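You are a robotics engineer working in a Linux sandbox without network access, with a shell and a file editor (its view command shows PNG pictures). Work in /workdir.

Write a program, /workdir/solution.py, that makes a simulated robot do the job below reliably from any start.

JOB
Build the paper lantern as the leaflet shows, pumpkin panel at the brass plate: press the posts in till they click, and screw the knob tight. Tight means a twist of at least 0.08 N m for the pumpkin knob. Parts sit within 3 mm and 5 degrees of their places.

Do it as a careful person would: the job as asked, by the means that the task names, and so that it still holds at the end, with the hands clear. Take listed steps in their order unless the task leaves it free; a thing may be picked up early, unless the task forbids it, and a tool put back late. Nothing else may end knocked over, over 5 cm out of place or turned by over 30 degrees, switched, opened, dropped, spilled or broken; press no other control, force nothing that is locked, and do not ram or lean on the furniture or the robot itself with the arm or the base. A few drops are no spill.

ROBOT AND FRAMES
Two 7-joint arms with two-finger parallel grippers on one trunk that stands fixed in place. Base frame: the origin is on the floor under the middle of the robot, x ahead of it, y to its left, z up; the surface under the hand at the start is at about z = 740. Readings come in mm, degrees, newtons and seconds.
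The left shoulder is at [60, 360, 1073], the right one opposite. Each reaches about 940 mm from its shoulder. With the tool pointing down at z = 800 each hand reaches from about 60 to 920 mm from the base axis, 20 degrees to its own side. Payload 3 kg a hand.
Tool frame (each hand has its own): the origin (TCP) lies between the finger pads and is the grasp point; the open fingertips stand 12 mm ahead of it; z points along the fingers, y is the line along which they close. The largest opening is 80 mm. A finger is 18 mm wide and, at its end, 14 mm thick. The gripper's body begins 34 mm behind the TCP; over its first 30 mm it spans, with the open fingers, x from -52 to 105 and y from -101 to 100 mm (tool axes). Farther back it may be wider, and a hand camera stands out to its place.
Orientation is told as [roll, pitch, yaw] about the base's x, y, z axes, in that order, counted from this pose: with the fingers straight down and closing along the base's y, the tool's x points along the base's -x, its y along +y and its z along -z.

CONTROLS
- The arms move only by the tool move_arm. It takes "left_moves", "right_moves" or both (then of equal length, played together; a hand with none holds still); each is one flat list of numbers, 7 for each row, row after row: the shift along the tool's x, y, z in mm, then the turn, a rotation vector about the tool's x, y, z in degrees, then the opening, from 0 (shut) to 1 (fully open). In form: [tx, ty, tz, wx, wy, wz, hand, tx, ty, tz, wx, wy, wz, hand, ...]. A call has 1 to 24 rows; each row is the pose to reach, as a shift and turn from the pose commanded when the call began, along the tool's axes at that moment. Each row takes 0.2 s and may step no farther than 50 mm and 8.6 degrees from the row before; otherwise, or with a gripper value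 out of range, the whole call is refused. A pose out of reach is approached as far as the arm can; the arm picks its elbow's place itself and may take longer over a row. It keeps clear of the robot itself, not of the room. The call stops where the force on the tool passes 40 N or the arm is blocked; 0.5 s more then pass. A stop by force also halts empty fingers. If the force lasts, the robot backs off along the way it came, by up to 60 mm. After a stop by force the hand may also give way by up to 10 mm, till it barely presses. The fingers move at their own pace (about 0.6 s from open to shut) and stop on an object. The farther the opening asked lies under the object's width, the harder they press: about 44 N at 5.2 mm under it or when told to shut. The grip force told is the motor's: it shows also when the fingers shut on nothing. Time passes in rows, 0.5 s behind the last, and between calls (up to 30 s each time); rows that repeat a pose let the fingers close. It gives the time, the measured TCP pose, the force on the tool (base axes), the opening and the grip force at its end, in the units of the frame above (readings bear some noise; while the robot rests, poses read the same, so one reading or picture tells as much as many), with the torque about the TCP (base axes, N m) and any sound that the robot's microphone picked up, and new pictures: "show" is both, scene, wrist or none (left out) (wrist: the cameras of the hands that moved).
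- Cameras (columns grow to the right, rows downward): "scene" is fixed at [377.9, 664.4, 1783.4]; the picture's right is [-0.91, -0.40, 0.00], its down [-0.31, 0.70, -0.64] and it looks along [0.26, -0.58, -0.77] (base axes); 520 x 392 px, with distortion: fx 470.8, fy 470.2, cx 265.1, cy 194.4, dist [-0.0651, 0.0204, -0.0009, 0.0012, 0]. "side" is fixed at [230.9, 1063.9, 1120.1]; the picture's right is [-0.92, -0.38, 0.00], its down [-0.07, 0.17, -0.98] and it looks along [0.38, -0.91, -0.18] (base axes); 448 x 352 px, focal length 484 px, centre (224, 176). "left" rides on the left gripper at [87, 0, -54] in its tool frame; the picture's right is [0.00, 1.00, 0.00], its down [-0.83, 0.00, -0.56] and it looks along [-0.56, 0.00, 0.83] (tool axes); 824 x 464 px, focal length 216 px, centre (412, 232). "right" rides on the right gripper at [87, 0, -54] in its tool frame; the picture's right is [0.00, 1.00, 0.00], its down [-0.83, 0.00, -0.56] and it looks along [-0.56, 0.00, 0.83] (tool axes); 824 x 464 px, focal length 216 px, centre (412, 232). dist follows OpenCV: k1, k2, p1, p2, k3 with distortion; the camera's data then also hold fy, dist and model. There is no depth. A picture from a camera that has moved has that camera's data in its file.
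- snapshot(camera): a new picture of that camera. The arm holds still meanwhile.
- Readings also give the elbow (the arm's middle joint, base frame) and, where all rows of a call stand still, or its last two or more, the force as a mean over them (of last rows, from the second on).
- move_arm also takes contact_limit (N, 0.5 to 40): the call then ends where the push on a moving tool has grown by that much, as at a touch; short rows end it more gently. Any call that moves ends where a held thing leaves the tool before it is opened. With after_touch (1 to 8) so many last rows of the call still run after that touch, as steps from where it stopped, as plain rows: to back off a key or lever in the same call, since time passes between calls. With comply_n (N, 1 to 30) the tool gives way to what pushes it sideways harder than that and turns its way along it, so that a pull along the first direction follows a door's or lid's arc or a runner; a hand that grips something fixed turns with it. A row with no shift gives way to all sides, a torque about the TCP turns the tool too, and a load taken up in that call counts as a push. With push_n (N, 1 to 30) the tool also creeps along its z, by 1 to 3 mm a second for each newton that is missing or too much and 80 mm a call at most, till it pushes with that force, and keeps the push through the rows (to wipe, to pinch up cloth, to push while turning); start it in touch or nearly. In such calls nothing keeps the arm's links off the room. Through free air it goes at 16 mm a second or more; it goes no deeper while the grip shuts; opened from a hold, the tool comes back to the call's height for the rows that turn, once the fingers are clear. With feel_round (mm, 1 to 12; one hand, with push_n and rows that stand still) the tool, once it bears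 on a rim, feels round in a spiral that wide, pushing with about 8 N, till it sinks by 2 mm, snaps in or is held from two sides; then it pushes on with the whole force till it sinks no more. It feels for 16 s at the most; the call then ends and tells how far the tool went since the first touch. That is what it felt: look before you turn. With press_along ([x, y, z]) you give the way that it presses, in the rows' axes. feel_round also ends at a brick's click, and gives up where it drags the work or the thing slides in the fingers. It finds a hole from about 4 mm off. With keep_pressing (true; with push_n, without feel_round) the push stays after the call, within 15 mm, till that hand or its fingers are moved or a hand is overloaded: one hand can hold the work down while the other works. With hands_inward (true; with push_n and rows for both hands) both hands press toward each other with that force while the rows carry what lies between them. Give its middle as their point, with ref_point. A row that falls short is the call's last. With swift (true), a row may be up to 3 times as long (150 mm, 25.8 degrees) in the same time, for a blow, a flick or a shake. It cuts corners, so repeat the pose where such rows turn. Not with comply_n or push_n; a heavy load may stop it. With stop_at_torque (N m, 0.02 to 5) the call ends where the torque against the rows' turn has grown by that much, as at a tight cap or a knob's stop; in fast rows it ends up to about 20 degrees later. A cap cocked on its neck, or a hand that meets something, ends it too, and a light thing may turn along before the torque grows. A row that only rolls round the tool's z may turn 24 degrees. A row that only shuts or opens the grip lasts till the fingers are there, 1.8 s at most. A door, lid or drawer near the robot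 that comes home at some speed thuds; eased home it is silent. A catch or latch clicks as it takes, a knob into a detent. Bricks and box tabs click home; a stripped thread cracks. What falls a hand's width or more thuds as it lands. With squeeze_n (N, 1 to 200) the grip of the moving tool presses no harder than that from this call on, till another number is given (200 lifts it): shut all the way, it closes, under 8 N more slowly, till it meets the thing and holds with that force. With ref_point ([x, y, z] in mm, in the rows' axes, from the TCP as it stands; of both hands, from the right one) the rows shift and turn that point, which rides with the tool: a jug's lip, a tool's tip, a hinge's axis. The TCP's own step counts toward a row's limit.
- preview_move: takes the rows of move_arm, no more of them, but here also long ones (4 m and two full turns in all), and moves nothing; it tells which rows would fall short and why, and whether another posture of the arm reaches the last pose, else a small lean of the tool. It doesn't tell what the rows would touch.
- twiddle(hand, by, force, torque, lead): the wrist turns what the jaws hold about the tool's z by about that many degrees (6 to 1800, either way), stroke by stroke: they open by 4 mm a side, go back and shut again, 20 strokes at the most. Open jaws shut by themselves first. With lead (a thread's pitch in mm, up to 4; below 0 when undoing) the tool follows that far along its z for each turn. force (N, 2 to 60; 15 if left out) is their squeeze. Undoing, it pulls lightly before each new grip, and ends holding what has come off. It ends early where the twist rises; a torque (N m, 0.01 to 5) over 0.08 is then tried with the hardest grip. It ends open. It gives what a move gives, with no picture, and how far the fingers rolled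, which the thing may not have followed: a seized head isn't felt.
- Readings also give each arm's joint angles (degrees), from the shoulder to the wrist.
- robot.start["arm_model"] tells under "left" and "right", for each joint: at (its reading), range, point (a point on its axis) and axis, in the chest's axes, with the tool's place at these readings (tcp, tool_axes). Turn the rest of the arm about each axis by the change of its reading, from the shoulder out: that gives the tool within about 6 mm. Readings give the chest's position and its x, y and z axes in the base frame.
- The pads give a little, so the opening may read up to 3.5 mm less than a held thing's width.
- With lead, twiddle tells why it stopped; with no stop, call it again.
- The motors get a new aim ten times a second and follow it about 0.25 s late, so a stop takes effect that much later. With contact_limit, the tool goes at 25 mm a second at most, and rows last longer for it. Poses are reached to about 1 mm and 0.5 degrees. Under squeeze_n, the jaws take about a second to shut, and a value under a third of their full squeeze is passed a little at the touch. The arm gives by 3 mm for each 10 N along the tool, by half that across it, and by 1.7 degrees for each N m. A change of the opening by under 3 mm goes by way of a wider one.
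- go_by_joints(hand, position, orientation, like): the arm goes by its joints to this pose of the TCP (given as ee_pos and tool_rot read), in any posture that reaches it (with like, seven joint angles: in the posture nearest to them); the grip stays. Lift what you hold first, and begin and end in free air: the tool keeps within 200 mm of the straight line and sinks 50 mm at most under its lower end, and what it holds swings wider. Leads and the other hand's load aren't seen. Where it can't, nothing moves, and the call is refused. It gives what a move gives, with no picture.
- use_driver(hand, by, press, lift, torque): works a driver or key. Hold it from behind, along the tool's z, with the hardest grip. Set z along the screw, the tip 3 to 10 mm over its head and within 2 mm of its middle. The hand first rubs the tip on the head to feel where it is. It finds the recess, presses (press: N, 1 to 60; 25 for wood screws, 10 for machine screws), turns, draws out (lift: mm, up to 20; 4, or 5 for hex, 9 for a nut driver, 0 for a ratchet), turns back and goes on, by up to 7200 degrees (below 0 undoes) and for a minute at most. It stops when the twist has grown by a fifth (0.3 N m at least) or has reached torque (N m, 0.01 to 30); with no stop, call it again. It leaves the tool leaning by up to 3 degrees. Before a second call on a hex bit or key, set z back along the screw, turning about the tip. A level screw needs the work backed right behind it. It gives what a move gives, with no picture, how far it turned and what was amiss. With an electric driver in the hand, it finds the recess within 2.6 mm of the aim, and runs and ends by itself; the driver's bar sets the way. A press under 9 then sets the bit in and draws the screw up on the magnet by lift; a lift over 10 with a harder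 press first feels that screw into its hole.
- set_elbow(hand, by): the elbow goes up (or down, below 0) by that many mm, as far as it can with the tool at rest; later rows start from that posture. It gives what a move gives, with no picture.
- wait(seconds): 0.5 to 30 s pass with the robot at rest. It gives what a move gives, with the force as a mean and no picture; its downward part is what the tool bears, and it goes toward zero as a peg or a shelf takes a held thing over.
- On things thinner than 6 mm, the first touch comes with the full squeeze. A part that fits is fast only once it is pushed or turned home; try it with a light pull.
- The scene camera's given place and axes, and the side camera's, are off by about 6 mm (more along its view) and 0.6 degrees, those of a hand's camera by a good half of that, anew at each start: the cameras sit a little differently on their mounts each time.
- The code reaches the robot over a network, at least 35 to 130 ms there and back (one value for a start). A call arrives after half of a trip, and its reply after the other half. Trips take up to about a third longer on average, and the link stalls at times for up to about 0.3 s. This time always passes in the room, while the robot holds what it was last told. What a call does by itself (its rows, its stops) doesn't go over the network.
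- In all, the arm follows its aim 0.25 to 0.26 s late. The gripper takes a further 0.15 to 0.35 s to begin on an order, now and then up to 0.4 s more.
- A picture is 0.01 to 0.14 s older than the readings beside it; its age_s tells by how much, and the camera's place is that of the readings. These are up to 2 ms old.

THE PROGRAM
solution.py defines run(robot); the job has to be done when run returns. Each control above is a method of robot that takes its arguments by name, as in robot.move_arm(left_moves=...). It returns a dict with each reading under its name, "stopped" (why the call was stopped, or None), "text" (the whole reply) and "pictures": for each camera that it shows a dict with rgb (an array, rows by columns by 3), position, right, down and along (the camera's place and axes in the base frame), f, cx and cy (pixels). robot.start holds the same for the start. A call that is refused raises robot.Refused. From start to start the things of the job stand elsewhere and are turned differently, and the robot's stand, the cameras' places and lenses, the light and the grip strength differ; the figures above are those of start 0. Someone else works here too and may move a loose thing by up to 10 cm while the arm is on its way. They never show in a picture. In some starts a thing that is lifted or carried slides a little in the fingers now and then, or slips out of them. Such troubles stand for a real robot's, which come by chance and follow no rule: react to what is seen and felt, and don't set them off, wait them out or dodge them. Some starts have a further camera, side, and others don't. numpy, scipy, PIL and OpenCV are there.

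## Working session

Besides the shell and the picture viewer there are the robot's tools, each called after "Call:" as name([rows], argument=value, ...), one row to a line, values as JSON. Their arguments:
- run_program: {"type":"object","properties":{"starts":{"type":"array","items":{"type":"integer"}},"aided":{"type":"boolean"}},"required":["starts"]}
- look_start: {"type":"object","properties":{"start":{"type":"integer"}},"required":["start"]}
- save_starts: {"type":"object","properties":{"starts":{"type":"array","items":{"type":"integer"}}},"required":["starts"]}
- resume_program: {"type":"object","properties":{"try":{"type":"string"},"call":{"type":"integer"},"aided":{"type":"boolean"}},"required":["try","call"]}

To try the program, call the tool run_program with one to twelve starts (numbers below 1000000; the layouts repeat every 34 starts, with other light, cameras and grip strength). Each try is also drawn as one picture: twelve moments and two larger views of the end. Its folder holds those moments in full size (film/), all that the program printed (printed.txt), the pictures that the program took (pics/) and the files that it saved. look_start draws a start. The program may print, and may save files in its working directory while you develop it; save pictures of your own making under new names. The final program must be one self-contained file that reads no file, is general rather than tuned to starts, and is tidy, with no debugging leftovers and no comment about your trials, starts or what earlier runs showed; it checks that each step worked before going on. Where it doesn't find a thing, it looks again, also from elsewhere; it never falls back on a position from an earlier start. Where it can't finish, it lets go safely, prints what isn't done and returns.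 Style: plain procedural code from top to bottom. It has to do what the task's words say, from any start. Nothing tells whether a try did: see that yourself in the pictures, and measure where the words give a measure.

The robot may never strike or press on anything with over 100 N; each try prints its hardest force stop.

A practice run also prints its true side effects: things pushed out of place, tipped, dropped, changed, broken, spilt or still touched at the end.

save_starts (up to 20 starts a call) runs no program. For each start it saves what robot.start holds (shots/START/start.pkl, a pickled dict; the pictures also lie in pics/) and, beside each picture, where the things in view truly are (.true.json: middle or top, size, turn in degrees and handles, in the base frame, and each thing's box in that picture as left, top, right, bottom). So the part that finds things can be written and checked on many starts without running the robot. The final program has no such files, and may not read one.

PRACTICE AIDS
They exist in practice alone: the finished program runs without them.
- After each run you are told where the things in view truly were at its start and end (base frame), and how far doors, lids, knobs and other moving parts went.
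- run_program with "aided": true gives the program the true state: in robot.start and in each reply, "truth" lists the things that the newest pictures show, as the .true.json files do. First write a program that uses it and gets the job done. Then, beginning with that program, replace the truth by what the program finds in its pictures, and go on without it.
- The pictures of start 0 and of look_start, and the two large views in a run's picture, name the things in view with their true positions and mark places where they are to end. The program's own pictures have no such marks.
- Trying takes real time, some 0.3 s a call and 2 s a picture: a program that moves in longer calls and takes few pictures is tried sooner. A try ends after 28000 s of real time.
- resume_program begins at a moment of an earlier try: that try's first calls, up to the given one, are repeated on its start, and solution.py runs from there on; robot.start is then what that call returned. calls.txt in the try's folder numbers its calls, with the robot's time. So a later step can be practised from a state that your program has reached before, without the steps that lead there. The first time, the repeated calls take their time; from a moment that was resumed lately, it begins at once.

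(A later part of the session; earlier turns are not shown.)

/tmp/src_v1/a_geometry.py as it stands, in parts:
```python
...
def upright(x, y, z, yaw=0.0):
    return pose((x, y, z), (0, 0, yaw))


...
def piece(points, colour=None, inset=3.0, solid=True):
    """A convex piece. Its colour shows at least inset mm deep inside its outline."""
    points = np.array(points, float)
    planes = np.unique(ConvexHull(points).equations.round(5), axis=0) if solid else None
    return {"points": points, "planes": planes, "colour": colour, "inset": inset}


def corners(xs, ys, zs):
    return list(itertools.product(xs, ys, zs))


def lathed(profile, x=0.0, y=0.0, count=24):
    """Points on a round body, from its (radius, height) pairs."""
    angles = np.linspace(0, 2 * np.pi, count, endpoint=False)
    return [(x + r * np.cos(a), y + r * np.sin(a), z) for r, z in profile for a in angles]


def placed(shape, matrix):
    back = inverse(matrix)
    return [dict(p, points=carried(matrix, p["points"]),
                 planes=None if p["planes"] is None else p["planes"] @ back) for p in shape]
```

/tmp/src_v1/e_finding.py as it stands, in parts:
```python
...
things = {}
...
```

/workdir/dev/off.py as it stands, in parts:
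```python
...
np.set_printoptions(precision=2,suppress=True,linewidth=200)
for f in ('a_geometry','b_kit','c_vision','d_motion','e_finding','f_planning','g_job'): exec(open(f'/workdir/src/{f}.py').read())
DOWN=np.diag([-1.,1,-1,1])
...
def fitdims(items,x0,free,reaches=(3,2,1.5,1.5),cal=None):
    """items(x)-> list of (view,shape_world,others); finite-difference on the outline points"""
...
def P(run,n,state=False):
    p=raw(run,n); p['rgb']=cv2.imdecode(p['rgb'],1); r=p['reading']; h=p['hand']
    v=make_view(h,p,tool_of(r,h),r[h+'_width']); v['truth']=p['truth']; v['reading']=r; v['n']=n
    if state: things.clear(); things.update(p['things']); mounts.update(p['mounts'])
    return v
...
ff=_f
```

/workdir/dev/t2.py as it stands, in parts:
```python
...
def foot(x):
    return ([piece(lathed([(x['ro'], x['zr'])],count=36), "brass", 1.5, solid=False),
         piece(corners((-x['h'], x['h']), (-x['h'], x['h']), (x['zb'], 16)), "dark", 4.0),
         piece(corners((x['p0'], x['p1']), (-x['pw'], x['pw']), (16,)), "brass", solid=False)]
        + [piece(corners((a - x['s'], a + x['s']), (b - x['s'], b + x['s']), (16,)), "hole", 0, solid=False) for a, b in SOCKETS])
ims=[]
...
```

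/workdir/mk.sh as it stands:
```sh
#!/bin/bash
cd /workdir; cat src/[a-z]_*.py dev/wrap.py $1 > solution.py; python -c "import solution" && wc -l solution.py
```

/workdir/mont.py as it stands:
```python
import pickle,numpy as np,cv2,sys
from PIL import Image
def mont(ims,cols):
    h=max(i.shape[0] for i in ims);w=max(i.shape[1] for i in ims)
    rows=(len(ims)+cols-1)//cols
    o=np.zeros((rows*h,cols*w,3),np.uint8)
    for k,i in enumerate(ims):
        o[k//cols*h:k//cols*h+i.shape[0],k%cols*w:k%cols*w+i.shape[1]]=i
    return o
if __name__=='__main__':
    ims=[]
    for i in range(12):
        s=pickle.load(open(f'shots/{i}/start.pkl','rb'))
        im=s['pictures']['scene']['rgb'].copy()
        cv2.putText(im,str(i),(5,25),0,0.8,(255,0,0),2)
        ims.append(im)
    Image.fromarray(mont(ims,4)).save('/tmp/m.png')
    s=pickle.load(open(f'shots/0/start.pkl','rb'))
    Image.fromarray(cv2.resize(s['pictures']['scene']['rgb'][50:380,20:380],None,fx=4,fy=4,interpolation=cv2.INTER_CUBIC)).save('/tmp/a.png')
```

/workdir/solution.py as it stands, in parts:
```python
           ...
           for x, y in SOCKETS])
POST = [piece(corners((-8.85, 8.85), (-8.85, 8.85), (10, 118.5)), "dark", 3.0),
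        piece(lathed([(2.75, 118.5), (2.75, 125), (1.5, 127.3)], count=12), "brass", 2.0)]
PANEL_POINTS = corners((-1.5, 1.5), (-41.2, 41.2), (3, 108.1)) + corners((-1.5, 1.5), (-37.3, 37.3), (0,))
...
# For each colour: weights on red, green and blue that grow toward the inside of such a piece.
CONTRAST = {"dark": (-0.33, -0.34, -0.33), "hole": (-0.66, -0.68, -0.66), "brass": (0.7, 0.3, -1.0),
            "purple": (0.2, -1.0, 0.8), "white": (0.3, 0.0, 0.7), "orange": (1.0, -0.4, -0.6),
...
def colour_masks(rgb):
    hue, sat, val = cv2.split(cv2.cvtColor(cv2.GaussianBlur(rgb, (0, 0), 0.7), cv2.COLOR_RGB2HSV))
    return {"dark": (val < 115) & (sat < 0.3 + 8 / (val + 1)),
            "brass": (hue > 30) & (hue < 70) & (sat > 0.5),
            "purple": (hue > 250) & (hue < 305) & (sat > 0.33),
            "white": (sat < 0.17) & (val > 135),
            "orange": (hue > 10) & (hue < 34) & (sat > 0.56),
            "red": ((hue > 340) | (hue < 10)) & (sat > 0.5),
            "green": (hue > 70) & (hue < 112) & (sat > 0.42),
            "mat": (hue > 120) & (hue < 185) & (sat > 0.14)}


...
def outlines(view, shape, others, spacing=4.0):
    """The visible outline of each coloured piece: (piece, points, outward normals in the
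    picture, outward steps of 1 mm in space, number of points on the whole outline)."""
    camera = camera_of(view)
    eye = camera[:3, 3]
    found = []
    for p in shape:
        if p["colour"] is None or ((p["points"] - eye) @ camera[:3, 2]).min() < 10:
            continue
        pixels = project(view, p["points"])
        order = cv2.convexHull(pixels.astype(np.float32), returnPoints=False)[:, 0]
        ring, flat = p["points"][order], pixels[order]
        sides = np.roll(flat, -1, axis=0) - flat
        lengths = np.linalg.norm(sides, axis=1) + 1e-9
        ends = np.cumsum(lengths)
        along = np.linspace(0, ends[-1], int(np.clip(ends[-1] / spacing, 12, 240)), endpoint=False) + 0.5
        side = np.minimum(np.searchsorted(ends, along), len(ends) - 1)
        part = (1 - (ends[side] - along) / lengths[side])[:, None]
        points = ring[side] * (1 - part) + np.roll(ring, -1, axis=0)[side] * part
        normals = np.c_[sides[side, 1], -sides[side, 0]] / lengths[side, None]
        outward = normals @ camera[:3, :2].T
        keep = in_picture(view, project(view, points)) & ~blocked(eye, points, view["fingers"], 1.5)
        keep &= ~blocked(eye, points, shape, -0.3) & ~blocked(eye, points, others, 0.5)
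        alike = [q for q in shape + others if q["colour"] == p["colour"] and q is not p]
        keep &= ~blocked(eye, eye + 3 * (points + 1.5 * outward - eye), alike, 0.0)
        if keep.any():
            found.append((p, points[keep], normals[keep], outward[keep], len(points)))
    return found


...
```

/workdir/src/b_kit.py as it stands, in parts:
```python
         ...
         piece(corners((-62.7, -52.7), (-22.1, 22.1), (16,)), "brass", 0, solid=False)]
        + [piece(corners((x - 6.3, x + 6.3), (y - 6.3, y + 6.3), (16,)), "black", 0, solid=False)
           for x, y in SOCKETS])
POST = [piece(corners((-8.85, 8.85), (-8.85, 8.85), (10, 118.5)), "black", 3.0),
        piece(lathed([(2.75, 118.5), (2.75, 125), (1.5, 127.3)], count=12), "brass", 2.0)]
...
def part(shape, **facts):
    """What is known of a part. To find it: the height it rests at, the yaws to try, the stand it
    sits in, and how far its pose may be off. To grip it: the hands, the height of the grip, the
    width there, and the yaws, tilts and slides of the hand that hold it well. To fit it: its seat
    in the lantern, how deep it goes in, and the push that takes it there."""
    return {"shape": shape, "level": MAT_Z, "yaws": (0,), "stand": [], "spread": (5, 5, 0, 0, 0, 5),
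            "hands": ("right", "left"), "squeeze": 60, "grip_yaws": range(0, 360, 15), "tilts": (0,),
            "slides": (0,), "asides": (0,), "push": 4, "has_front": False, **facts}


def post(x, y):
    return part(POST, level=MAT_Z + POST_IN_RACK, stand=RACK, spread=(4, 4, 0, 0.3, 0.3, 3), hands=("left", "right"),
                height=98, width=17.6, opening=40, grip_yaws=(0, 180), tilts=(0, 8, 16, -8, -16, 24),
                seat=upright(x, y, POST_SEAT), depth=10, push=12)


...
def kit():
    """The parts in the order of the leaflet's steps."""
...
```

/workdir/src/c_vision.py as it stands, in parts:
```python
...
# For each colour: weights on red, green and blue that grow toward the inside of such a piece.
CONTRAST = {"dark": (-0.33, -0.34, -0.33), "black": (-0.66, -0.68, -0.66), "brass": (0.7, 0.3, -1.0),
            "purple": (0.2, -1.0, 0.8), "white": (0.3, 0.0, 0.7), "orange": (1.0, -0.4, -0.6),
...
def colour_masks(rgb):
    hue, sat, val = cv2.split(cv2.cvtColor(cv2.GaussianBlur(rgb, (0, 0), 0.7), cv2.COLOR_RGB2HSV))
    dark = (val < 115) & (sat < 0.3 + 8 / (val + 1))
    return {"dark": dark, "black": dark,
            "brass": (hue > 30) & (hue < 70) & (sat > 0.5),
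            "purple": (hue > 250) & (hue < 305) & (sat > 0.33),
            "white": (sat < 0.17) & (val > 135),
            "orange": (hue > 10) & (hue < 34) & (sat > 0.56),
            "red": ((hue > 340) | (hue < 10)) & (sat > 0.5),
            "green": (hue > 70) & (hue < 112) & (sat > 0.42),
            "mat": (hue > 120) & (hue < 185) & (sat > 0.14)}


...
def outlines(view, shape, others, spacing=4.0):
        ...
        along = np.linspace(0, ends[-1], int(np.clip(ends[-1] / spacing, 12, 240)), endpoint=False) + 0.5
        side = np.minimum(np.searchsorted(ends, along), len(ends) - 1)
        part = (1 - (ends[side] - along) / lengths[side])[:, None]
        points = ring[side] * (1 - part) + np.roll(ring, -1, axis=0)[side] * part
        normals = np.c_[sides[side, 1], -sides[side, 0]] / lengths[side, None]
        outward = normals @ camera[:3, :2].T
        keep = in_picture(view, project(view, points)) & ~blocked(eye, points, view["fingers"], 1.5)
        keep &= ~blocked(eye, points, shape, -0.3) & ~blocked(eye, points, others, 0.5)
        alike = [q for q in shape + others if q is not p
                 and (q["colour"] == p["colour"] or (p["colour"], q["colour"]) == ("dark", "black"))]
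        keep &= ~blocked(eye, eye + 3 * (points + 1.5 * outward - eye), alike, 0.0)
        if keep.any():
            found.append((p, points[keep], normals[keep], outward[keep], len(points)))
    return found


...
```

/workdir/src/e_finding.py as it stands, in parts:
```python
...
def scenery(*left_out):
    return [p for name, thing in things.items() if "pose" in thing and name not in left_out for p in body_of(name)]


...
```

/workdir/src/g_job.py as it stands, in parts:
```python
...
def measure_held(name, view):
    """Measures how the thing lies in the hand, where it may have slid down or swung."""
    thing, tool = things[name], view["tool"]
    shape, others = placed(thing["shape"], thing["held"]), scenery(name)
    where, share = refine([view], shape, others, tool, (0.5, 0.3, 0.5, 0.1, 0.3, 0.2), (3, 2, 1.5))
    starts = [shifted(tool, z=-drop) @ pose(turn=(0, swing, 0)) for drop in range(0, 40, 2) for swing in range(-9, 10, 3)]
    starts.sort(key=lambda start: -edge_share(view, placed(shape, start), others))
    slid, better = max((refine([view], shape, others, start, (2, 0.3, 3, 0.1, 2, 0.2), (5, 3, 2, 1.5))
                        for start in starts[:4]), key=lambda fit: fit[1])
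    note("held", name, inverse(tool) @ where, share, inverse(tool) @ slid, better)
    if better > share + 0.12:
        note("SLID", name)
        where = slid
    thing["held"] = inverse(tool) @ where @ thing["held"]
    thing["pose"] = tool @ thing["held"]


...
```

View /tmp/a.png

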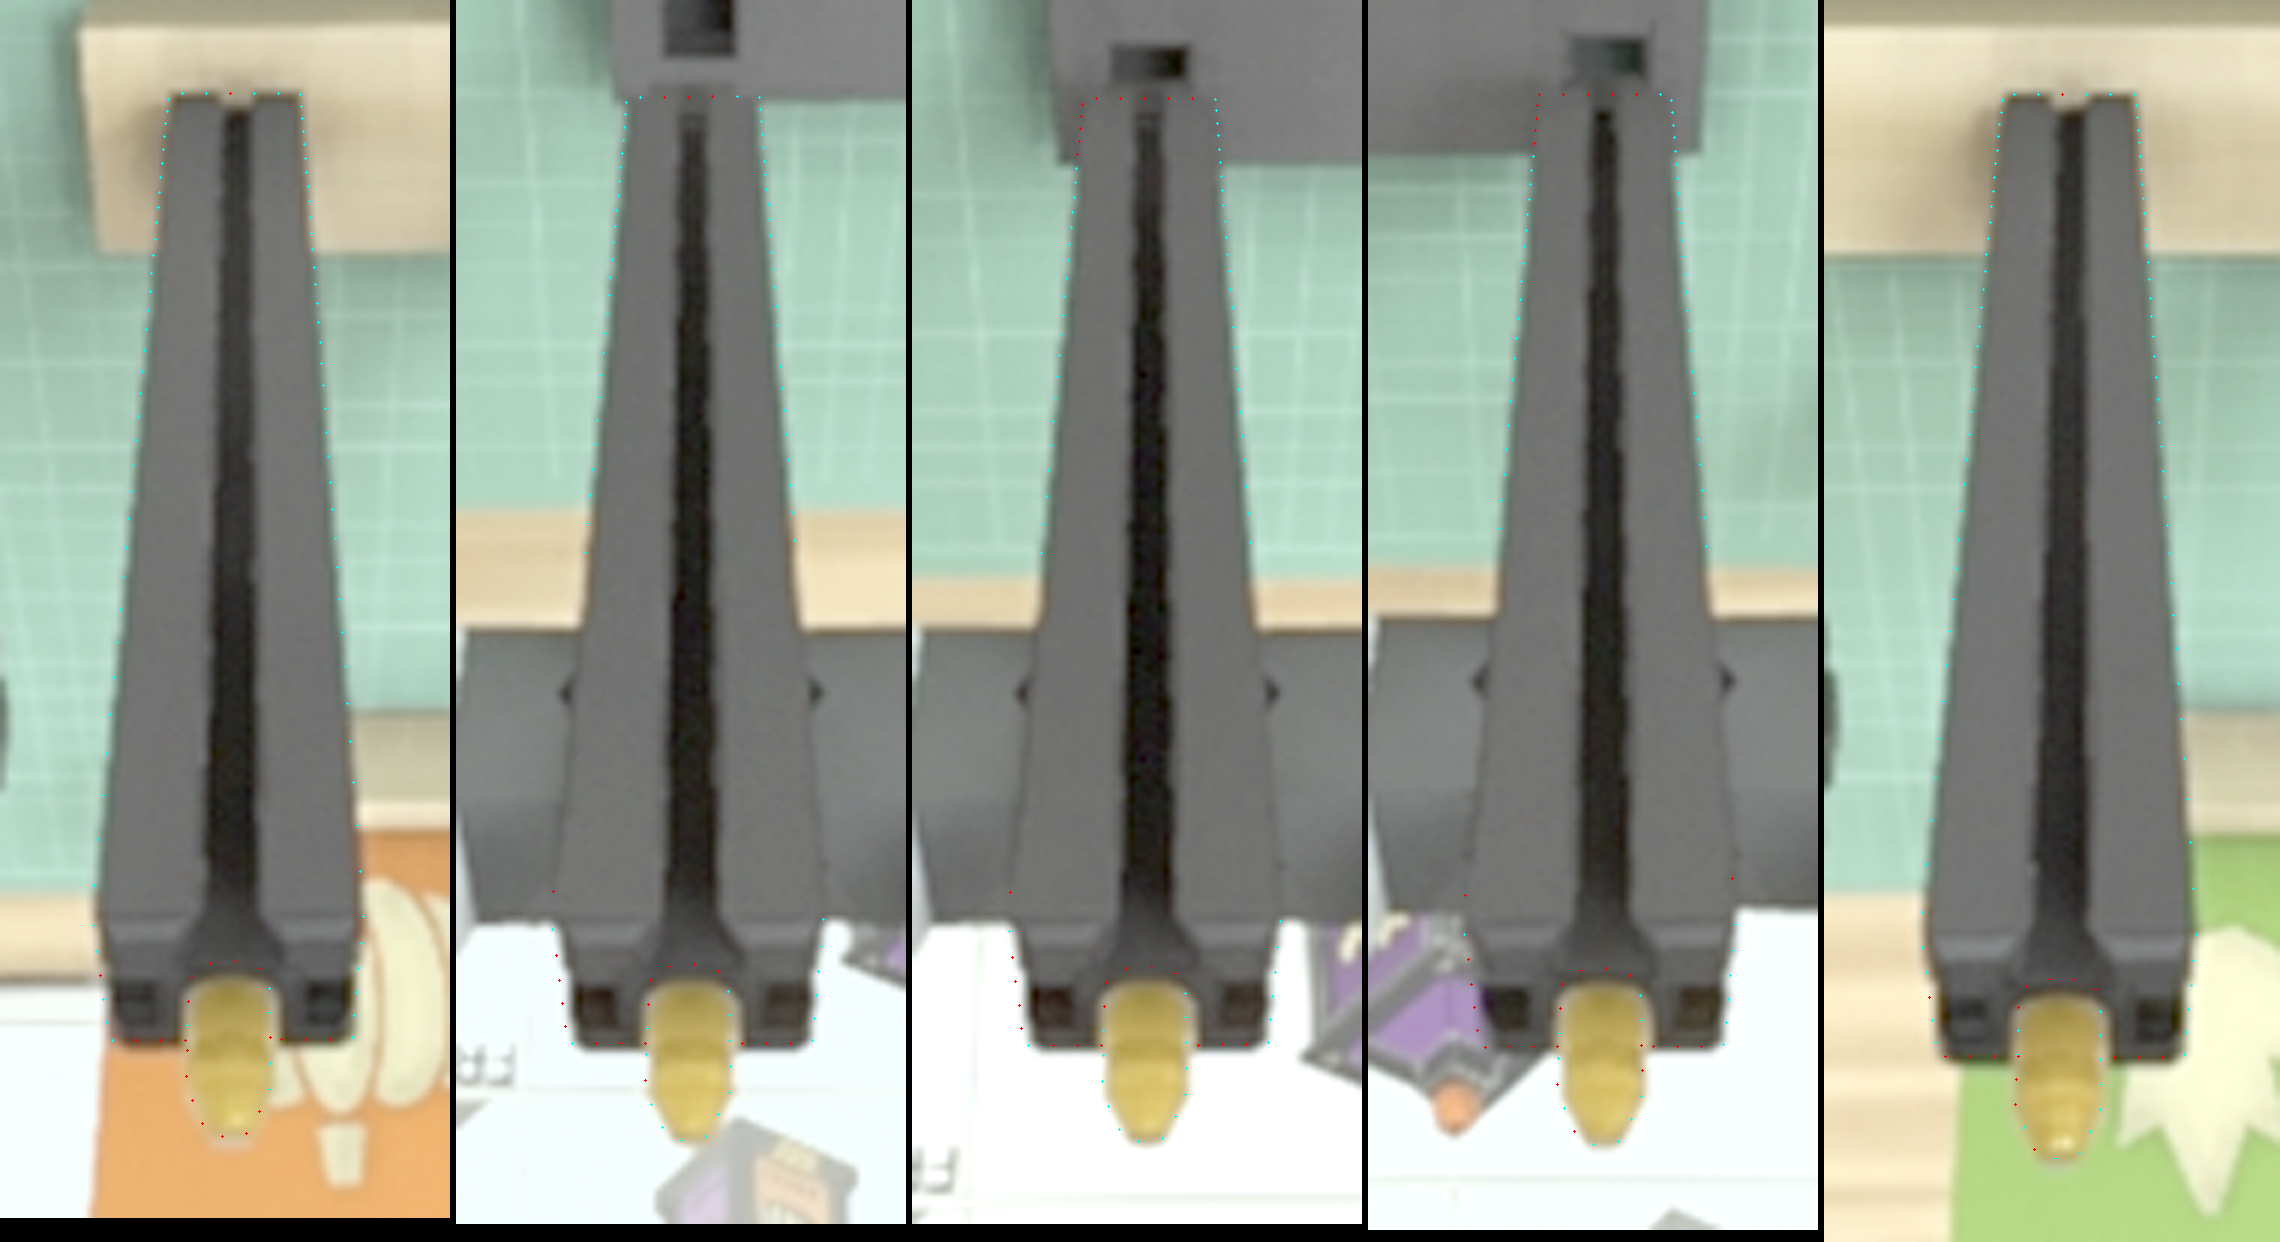

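```bash
cd /workdir; python - <<'E'
def sub(f,a,b,n=1):
    s=open(f).read(); assert s.count(a)>=1,(f,a); open(f,'w').write(s.replace(a,b) if n==0 else s.replace(a,b,n))
B,C,D,Ee,F,G=[f'src/{x}.py' for x in ('b_kit','c_vision','d_motion','e_finding','f_planning','g_job')]
sub(B,'(10, 118.5)), "black", 3.0)','(10, 118.5)), "dark", 3.0)')
sub(B,'(16,)), "black", 0','(16,)), "hole", 0')
sub(C,'"black": (-0.66','"hole": (-0.66')
sub(C,'''    dark = (val < 115) & (sat < 0.3 + 8 / (val + 1))
    return {"dark": dark, "black": dark,
''','''    return {"dark": (val < 115) & (sat < 0.3 + 8 / (val + 1)),
''')
sub(C,'''        alike = [q for q in shape + others if q is not p
                 and (q["colour"] == p["colour"] or (p["colour"], q["colour"]) == ("dark", "black"))]
''','''        alike = [q for q in shape + others if q["colour"] == p["colour"] and q is not p]
''')
E
cd dev; cat > x.py <<'E'
from off import *
V=[]
for n,name,y in ((19,'post 1',199),(20,'post 1',199),(21,'post 1',199),(25,'post 2',261),(26,'post 2',261),(27,'post 2',261),(31,'post 3',323),(32,'post 3',323),(33,'post 3',323)):
    v=P(13,n,True); V.append((v,y,[p for p in scenery(name)]))
def items(x):
    sh=[piece(corners((-x['w'],x['w']),(-x['w'],x['w']),(10,x['h1']))+corners((-x['w2'],x['w2']),(-x['w2'],x['w2']),(x['h2'],)),'dark',3.),piece(lathed([(x['r'],x['h2']),(x['r'],x['p1']),(x['r2'],x['p2'])],count=12),'brass',2.)]
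    return [(v,placed(sh,upright(x[f'x{i}'],y+x[f'y{i}'],748)),o) for i,(v,y,o) in enumerate(V)]
x0=dict(w=8.85,h1=118.3,w2=7.8,h2=119.5,r=2.75,p1=125,r2=1.5,p2=127.5); 
for i in range(9): x0[f'x{i}']=640.3; x0[f'y{i}']=-.4
fitdims(items,x0,list(x0))
E
python x.py
```

```text
n 708 med 0.107 inl 0.97 {'w': 8.82, 'h1': 118.26, 'w2': 6.99, 'h2': 120.22, 'r': 2.73, 'p1': 124.79, 'r2': 1.39, 'p2': 127.34, 'x0': 640.24, 'y0': -0.34, 'x1': 640.38, 'y1': -0.34, 'x2': 639.51, 'y2': -0.23, 'x3': 640.8, 'y3': -0.35, 'x4': 640.31, 'y4': -0.17, 'x5': 639.9, 'y5': -0.23, 'x6': 640.72, 'y6': -0.3, 'x7': 640.54, 'y7': -0.14, 'x8': 639.79, 'y8': -0.09}
```

```bash
cd /workdir; python - <<'E'
def sub(f,a,b,n=1):
    s=open(f).read(); assert s.count(a)>=1,(f,a); open(f,'w').write(s.replace(a,b) if n==0 else s.replace(a,b,n))
B,C,D,Ee,F,G=[f'src/{x}.py' for x in ('b_kit','c_vision','d_motion','e_finding','f_planning','g_job')]
sub(B,'''POST = [piece(corners((-8.85, 8.85), (-8.85, 8.85), (10, 118.5)), "dark", 3.0),
        piece(lathed([(2.75, 118.5), (2.75, 125), (1.5, 127.3)], count=12), "brass", 2.0)]''','''POST = [piece(corners((-8.85, 8.85), (-8.85, 8.85), (10, 118.2)) + corners((-7, 7), (-7, 7), (120,)), "dark", 3.0),
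        piece(lathed([(2.75, 120), (2.75, 124.8), (1.4, 127.3)], count=12), "brass", 2.0)]''')
sub(B,'"push": 4, "has_front": False,','"push": 4, "swings": range(-12, 13, 4), "has_front": False,')
sub(B,'depth=10, push=12)','depth=10, push=12, swings=(0,))')
sub(G,'''for drop in range(0, 40, 2) for swing in range(-9, 10, 3)]''','''for drop in range(0, 40, 2) for swing in thing["swings"]]''')
sub(G,'''start, (2, 0.3, 3, 0.1, 2, 0.2), (5, 3, 2, 1.5))''','''start, (1, 0.3, 3, 0.1, 0.3 * len(thing["swings"]), 0.2), (5, 3, 2, 1.5))''')
E
cd dev; cat > x.py <<'E'
from off import *
import time
K=kit()
for n,name in ((22,'post 1'),(23,'post 1'),(28,'post 2'),(29,'post 2'),(34,'post 3'),(35,'post 3')):
    v=P(13,n,True); things[name]['shape']=POST; things[name]['swings']=(0,)
    t=time.time(); measure_held(name,v); print(time.time()-t, [(t['centre']) for t in v['truth'] if 'post' in t['name']], ff(things[name]['pose']))
E
python x.py; cd ..; ./mk.sh
```

```text
held post 1 <-0.1 0.0 0.2|0.0 -0.0 -0.0> 0.98 <-0.3 0.0 0.3|0.0 -0.0 -0.0> 0.98
0.6597146987915039 [[640.0, 385.0, 812.0], [640.0, 323.0, 812.0], [640.0, 261.0, 812.0], [728.0, 25.0, 856.0]] <727.9 25.4 792.5|-0.1 0.0 0.3>
held post 1 <0.0 0.0 0.2|0.0 -0.0 -0.0> 0.99 <-0.1 0.0 0.2|0.0 -0.0 -0.0> 0.99
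0.6413223743438721 [[640.0, 385.0, 812.0], [640.0, 323.0, 812.0], [640.0, 261.0, 812.0], [728.0, 26.0, 836.0]] <728.6 26.5 772.2|-0.2 0.0 0.3>
held post 2 <-0.0 0.0 0.1|0.1 -0.0 -0.0> 0.99 <-0.1 -0.0 0.1|0.1 -0.0 -0.0> 0.99
0.6398675441741943 [[640.0, 385.0, 812.0], [640.0, 323.0, 812.0], [728.0, 118.0, 858.0], [728.0, 26.0, 816.0]] <728.2 118.7 793.7|-0.2 -0.1 0.6>
held post 2 <0.0 0.0 0.2|0.0 -0.0 -0.0> 0.95 <-0.1 0.0 0.3|0.0 -0.0 -0.0> 0.95
0.6470050811767578 [[640.0, 385.0, 812.0], [640.0, 323.0, 812.0], [728.0, 120.0, 837.0], [728.0, 26.0, 816.0]] <727.6 120.0 773.5|-0.2 -0.1 0.6>
held post 3 <0.1 0.0 0.2|0.0 -0.0 0.0> 0.35 <-0.0 0.0 22.8|0.0 0.0 -0.0> 0.93
SLID post 3
0.6189675331115723 [[640.0, 385.0, 812.0], [635.0, 28.0, 831.0], [728.0, 120.0, 816.0], [728.0, 26.0, 816.0]] <634.7 27.7 767.4|-0.1 -0.1 0.3>
held post 3 <-0.0 0.1 -0.0|0.0 0.0 0.0> 0.31 <0.0 0.1 21.9|0.0 0.0 0.0> 0.93
SLID post 3
0.6517491340637207 [[640.0, 385.0, 812.0], [634.0, 26.0, 816.0], [728.0, 120.0, 816.0], [728.0, 26.0, 816.0]] <634.2 25.3 752.9|-0.1 -0.2 0.2>
1126 solution.py
```

Call:
run_program(starts=[1,8,3], aided=true)

```text
start 1: the program ran to its end; ended at 579 s after 376 calls; force stops 0; side effects: none; picture: runs/014_start1/film.png
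truly, at the start (base frame, mm): battery tea light middle [638.0, -48.0, 764.0], turned -21.0 degrees; pumpkin lantern panel middle [795.0, 215.0, 800.0], turned -90.0 degrees; bat lantern panel middle [795.0, -255.0, 800.0], turned -90.0 degrees; leaf lantern panel middle [795.0, 345.0, 800.0], turned -90.0 degrees; acorn lantern panel middle [795.0, -125.0, 800.0], turned -90.0 degrees; lantern roof middle [645.0, -333.0, 771.0], turned -8.0 degrees; corner post middle [640.0, 385.0, 812.0], turned -90.0 degrees; corner post middle [640.0, 323.0, 812.0], turned -90.0 degrees; corner post middle [640.0, 261.0, 812.0], turned -90.0 degrees; corner post middle [640.0, 199.0, 812.0], turned -90.0 degrees; pumpkin knob middle [664.0, -152.0, 760.0], turned 140.0 degrees; lantern project board middle [710.0, 45.0, 754.0], turned -90.0 degrees; lantern foot middle [740.0, 45.0, 757.0], turned -90.0 degrees
truly, at the end (base frame, mm): battery tea light middle [679.0, 76.0, 780.0], turned -66.0 degrees; pumpkin lantern panel middle [795.0, 215.0, 800.0], turned -90.0 degrees; bat lantern panel middle [795.0, -255.0, 800.0], turned -90.0 degrees; leaf lantern panel middle [795.0, 345.0, 800.0], turned -90.0 degrees; acorn lantern panel middle [795.0, -125.0, 800.0], turned -90.0 degrees; lantern roof middle [645.0, -333.0, 771.0], turned -8.0 degrees; corner post middle [633.0, 122.0, 816.0], turned -90.0 degrees; corner post middle [632.0, 28.0, 816.0], turned -90.0 degrees; corner post middle [727.0, 122.0, 816.0], turned -90.0 degrees; corner post middle [726.0, 28.0, 816.0], turned -90.0 degrees; pumpkin knob middle [664.0, -152.0, 760.0], turned 140.0 degrees
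.0 -0.0 -0.1> 1.00 0.07
      >> left hand out of reach, approached as far as the arm can: row 1
525s c336 p88 elbow left -51.98 [ 290.5  312.6 1300.5] <758.0 373.4 1010.3|-127.1 -127.3 0.4> [21.00 32.80 -28.50 85.00 16.50 66.70 -100.20] [ 288.   339.9 1308.3] <757.6 373.3 1010.7|-127.0 -127.5 0.3> [10.40 30.40 -14.60 85.50 8.20 65.40 -95.50]
534s c344 p91 candidate acorn panel <796.6 -124.7 746.0|0.0 0.1 -0.8> 0.36 [0.54 0.59]
534s c344 p91 candidate acorn panel <805.6 -57.4 746.0|0.0 -0.0 1.3> 0.10 [0.08 0.65]
534s c344 p91 candidate acorn panel <795.0 -125.7 746.0|0.0 -0.0 -0.5> 0.41 [0.65 0.75]
534s c344 p91 candidate acorn panel <822.0 -168.6 746.0|0.0 0.0 -0.7> 0.04 [0.17 0.54]
534s c344 p91 candidate acorn panel <798.3 -125.0 746.0|0.0 -0.1 1.1> 0.33 [0.50 0.53]
539s c345 p91 plan acorn panel right 90 [ 795.02 -125.66  843.     -0.     -0.     89.46] 0 0 9.00
      >> left hand out of reach, approached as far as the arm can: row 1
542s c347 p91 elbow left 59.96 [ -25.9  424.7 1380.9] <430.3 338.7 1061.2|0.3 179.7 -0.5> [21.90 -32.70 -17.60 150.70 -10.50 60.80 11.80] [ -24.9  421.9 1383. ] <430.2 339.1 1061.5|0.2 179.8 -0.2> [21.80 -32.50 -17.50 150.50 -10.50 61.10 11.90]
546s c351 p92 measure acorn panel <795.0 -125.4 746.0|-0.0 -0.0 0.1> 1.00 0.02
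546s c351 p92 candidate acorn panel <795.0 -125.3 746.0|0.0 0.0 0.0> 1.00 [0.02]
      >> right hand out of reach, approached as far as the arm can: row 1
559s c362 p95 elbow right -49.59 [ -27.5 -414.4 1382.9] <429.6 -339.3 1060.6|-0.0 179.9 0.2> [20.10 -32.20 -15.90 150.60 -9.50 60.90 11.10] [ -27.5 -414.4 1382.9] <429.6 -339.2 1060.6|0.2 -180.0 -0.0> [20.00 -32.20 -15.80 150.60 -9.60 61.00 11.10]
571s c372 p98 candidate acorn panel <804.6 -60.5 746.0|0.0 0.0 1.5> 0.09 [0.08 0.71]
571s c372 p98 candidate acorn panel <797.4 -124.8 746.0|0.0 0.2 0.4> 0.44 [0.53 0.59]
571s c372 p98 candidate acorn panel <795.0 -126.1 746.0|0.0 -0.1 -0.3> 0.44 [0.67 0.71]
571s c372 p98 candidate acorn panel <824.3 -168.0 746.0|0.0 0.0 -0.1> 0.07 [0.17 0.58]
571s c372 p98 candidate acorn panel <831.5 -150.8 746.0|0.0 0.1 -0.9> 0.08 [0.00 0.08]
Stopped: the acorn panel can't be gripped
      >> left hand out of reach, approached as far as the arm can: row 1
578s c375 p98 elbow left 95.02 [ -19.1  459.4 1372.3] <430.3 340.3 1059.3|-0.3 179.9 -0.5> [32.70 -34.90 -27.90 150.30 -17.30 62.30 17.60] [ -27.2  435.1 1375.4] <430.7 340.4 1059.8|0.5 -179.9 0.2> [26.70 -33.20 -22.30 150.30 -13.50 61.60 14.50]
real 809 cpu 155 calls 376

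start 8: the program ran to its end; ended at 647 s after 405 calls; force stops 0; side effects: none; picture: runs/014_start8/film.png
truly, at the start (base frame, mm): battery tea light middle [681.0, -32.0, 764.0], turned -56.0 degrees; pumpkin lantern panel middle [845.0, 165.0, 800.0], turned -90.0 degrees; bat lantern panel middle [845.0, -305.0, 800.0], turned -90.0 degrees; leaf lantern panel middle [845.0, 295.0, 800.0], turned -90.0 degrees; acorn lantern panel middle [845.0, -175.0, 800.0], turned -90.0 degrees; lantern roof middle [663.0, -211.0, 771.0], turned -81.0 degrees; corner post middle [690.0, 335.0, 812.0], turned -90.0 degrees; corner post middle [690.0, 273.0, 812.0], turned -90.0 degrees; corner post middle [690.0, 211.0, 812.0], turned -90.0 degrees; corner post middle [690.0, 149.0, 812.0], turned -90.0 degrees; pumpkin knob middle [812.0, -210.0, 760.0], turned 77.0 degrees; lantern project board middle [760.0, -5.0, 754.0], turned -90.0 degrees; lantern foot middle [790.0, -5.0, 757.0], turned -90.0 degrees
truly, at the end (base frame, mm): battery tea light middle [723.0, 20.0, 780.0], turned -56.0 degrees; pumpkin lantern panel middle [845.0, 165.0, 800.0], turned -90.0 degrees; bat lantern panel middle [845.0, -305.0, 800.0], turned -90.0 degrees; leaf lantern panel middle [845.0, 295.0, 800.0], turned -90.0 degrees; acorn lantern panel middle [845.0, -175.0, 800.0], turned -90.0 degrees; lantern roof middle [663.0, -211.0, 771.0], turned -81.0 degrees; corner post middle [677.0, 67.0, 816.0], turned -90.0 degrees; corner post middle [677.0, -27.0, 816.0], turned -90.0 degrees; corner post middle [771.0, 67.0, 816.0], turned -90.0 degrees; corner post middle [771.0, -27.0, 816.0], turned -90.0 degrees; pumpkin knob middle [812.0, -210.0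, 760.0], turned 77.0 degrees
.6|0.0 179.9 -0.2> [22.90 -32.00 -18.40 150.50 -11.20 60.60 12.70]
600s c373 p101 candidate acorn panel <856.3 -86.4 746.0|0.0 -0.0 0.8> 0.05 [0.00 0.59]
600s c373 p101 candidate acorn panel <846.6 -146.8 746.0|0.0 -0.1 -2.3> 0.22 [0.27 0.36]
600s c373 p101 candidate acorn panel <845.3 -175.2 746.0|0.0 -0.2 -0.2> 0.59 [0.78 1.00]
600s c373 p101 candidate acorn panel <844.6 -249.3 746.0|0.0 -0.1 1.4> 0.18 [0.25 0.38]
600s c373 p101 candidate acorn panel <869.3 -219.6 746.0|0.0 0.0 -0.1> 0.05 [0.12 0.36]
605s c374 p101 plan acorn panel right 90 [ 844.95 -175.18  843.      8.     -0.22   89.84] 0 0 9.00
      >> left hand out of reach, approached as far as the arm can: row 1
608s c376 p101 elbow left 45.06 [ -29.5  410.  1384.4] <428.9 339.4 1061.2|0.0 180.0 0.2> [18.00 -32.00 -13.80 150.60 -8.50 60.90 10.30] [ -27.4  410.2 1382.7] <429.1 339.2 1061.2|0.0 180.0 0.3> [18.00 -32.00 -13.80 150.60 -8.50 61.00 10.30]
613s c380 p102 measure acorn panel <845.1 -175.3 746.0|0.0 -0.0 -0.1> 1.00 0.49
613s c380 p102 candidate acorn panel <844.9 -193.1 746.0|0.0 0.0 -0.1> 0.65 [0.45]
613s c380 p102 candidate acorn panel <843.5 -245.6 746.0|-0.0 -0.1 -2.3> 0.43 [0.15]
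      >> right hand out of reach, approached as far as the arm can: row 1
626s c391 p105 elbow right -88.50 [ -20.6 -453.  1376.8] <430.8 -339.2 1060.7|-0.0 179.8 0.2> [31.70 -34.60 -26.70 150.20 -16.70 62.20 17.00] [ -23.9 -435.9 1379.3] <430.4 -339.9 1061.4|0.0 180.0 0.0> [25.90 -33.20 -21.40 150.30 -13.10 61.70 14.10]
638s c401 p108 candidate acorn panel <847.6 -118.3 746.0|0.0 -0.2 -5.2> 0.25 [0.19 0.22]
638s c401 p108 candidate acorn panel <856.5 -78.8 746.0|0.0 -0.0 0.4> 0.07 [0.00 0.42]
638s c401 p108 candidate acorn panel <844.7 -175.5 746.0|0.0 -0.1 -0.2> 0.58 [0.83 0.84]
638s c401 p108 candidate acorn panel <844.1 -251.7 746.0|0.0 -0.1 1.3> 0.21 [0.18 0.40]
638s c401 p108 candidate acorn panel <845.8 -293.4 746.0|0.0 -0.2 0.6> 0.28 [0.00 0.00]
638s c401 p108 candidate acorn panel <866.8 -208.4 746.0|0.0 0.0 -0.2> 0.04 [0.18 0.58]
638s c401 p108 candidate acorn panel <844.6 -175.3 746.0|0.0 -0.0 -0.2> 0.58 [0.83 0.84]
Stopped: the acorn panel can't be gripped
      >> left hand out of reach, approached as far as the arm can: row 1
647s c404 p108 elbow left 86.21 [ -22.7  450.7 1377.1] <430.1 343.4 1058.4|0.5 179.8 -0.2> [30.30 -34.30 -26.00 150.60 -16.20 61.60 15.80] [ -26.1  421.6 1379.3] <430.8 342.5 1058.0|0.6 179.8 -0.0> [22.10 -32.30 -18.40 150.70 -11.20 60.60 11.60]
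real 898 cpu 180 calls 405

start 3: the program ran to its end; ended at 809 s after 512 calls; force stops 0; side effects: none; picture: runs/014_start3/film.png
truly, at the start (base frame, mm): battery tea light middle [572.0, -99.0, 764.0], turned 91.0 degrees; pumpkin lantern panel middle [795.0, 65.0, 800.0], turned -90.0 degrees; bat lantern panel middle [795.0, -405.0, 800.0], turned -90.0 degrees; leaf lantern panel middle [795.0, 195.0, 800.0], turned -90.0 degrees; acorn lantern panel middle [795.0, -275.0, 800.0], turned -90.0 degrees; lantern roof middle [686.0, -497.0, 771.0], turned 155.0 degrees; corner post middle [640.0, 235.0, 812.0], turned -90.0 degrees; corner post middle [640.0, 173.0, 812.0], turned -90.0 degrees; corner post middle [640.0, 111.0, 812.0], turned -90.0 degrees; corner post middle [640.0, 49.0, 812.0], turned -90.0 degrees; pumpkin knob middle [674.0, -293.0, 760.0], turned -80.0 degrees; lantern project board middle [710.0, -105.0, 754.0], turned -90.0 degrees; lantern foot middle [740.0, -105.0, 757.0], turned -90.0 degrees
truly, at the end (base frame, mm): battery tea light middle [680.0, -61.0, 780.0], turned 123.0 degrees; pumpkin lantern panel middle [795.0, 65.0, 800.0], turned -90.0 degrees; bat lantern panel middle [795.0, -405.0, 800.0], turned -90.0 degrees; leaf lantern panel middle [795.0, 195.0, 800.0], turned -90.0 degrees; acorn lantern panel middle [682.0, -14.0, 816.0], turned 180.0 degrees; lantern roof middle [686.0, -497.0, 771.0], turned 155.0 degrees; corner post middle [634.0, -14.0, 816.0], turned -90.0 degrees; corner post middle [634.0, -108.0, 816.0], turned -90.0 degrees; corner post middle [728.0, -14.0, 816.0], turned -90.0 degrees; corner post middle [728.0, -108.0, 816.0], turned -90.0 degrees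; pumpkin knob middle [674.0, -293.0, 760.0], turned -81.0 degrees
118 candidate leaf panel <795.1 190.8 746.0|-0.0 -0.0 -0.2> 0.94 [0.41]
721s c454 p118 candidate leaf panel <795.5 276.4 746.0|-0.0 -0.0 0.5> 0.48 [0.53]
      >> left hand out of reach, approached as far as the arm can: row 1
726s c456 p118 elbow left 49.97 [ -28.8  414.8 1382.2] <430.2 340.6 1058.2|-0.6 -180.0 0.3> [19.90 -32.00 -16.10 150.80 -9.50 60.60 10.50] [ -24.1  414.  1384. ] <431.2 340.6 1058.2|-0.2 -179.8 0.2> [19.90 -31.70 -16.10 150.50 -9.40 60.70 10.80]
      >> right hand out of reach, approached as far as the arm can: row 1
740s c468 p121 elbow right -73.16 [ -25.8 -437.9 1379.6] <430.5 -339.1 1060.1|0.2 180.0 0.5> [27.60 -33.60 -23.10 150.40 -13.90 61.60 14.90] [ -24.4 -412.9 1382.5] <430.1 -339.5 1060.2|-0.0 -179.9 -0.3> [19.20 -32.00 -15.20 150.50 -8.90 60.90 10.60]
752s c478 p124 candidate leaf panel <794.1 192.3 746.0|0.0 0.0 -0.4> 0.65 [0.92 0.92]
752s c478 p124 candidate leaf panel <815.9 234.8 746.0|0.0 0.1 1.6> 0.21 [0.07 0.74]
756s c479 p124 plan leaf panel left 90 [794.1  192.25 843.     0.     0.03  89.58] 0 0 9.00
      >> left hand out of reach, approached as far as the arm can: row 1
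761s c481 p124 elbow left -50.72 [ 331.7  245.9 1216.1] <794.2 192.0 907.9|126.7 -127.8 0.2> [30.10 50.40 -25.80 70.80 22.10 63.40 92.10] [ 331.6  258.8 1220.7] <793.9 192.3 908.5|126.7 -127.8 0.2> [25.20 48.80 -18.20 71.10 15.40 62.30 95.20]
762s c483 p125 measure leaf panel <794.9 192.4 746.0|0.0 0.0 -0.1> 0.95 0.50
764s c485 p126 measure leaf panel <794.9 194.1 746.0|0.0 0.1 0.1> 0.99 0.38
      >> left hand out of reach, approached as far as the arm can: row 1
769s c487 p126 elbow left 58.69 [ -22.8  423.3 1382.9] <430.9 339.5 1060.8|0.2 -179.8 -0.2> [22.70 -32.20 -18.30 150.10 -11.10 61.40 12.60] [ -28.2  371.9 1385. ] <430.6 339.1 1060.5|0.2 -179.8 -0.2> [6.70 -30.80 -3.30 150.40 -2.00 60.50 5.00]
      >> right hand out of reach, approached as far as the arm can: row 1
787s c499 p129 elbow right -76.04 [ -22.2 -440.6 1379.3] <430.6 -339.7 1060.0|-0.2 -179.8 -0.0> [28.10 -33.40 -23.40 150.20 -14.30 61.90 15.20] [ -27.2 -413.5 1384.2] <430.6 -339.6 1059.9|-0.2 -179.9 -0.0> [19.70 -31.90 -15.60 150.40 -9.30 60.90 11.10]
800s c509 p132 candidate leaf panel <792.9 191.8 746.0|0.0 0.0 -0.4> 0.62 [0.92 0.92]
800s c509 p132 candidate leaf panel <814.9 234.6 746.0|0.0 0.0 1.7> 0.19 [0.07 0.66]
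800s c509 p132 candidate leaf panel <793.6 192.7 746.0|0.0 -0.1 -0.4> 0.62 [0.92 0.92]
Stopped: the leaf panel can't be gripped
real 1084 cpu 177 calls 512
```

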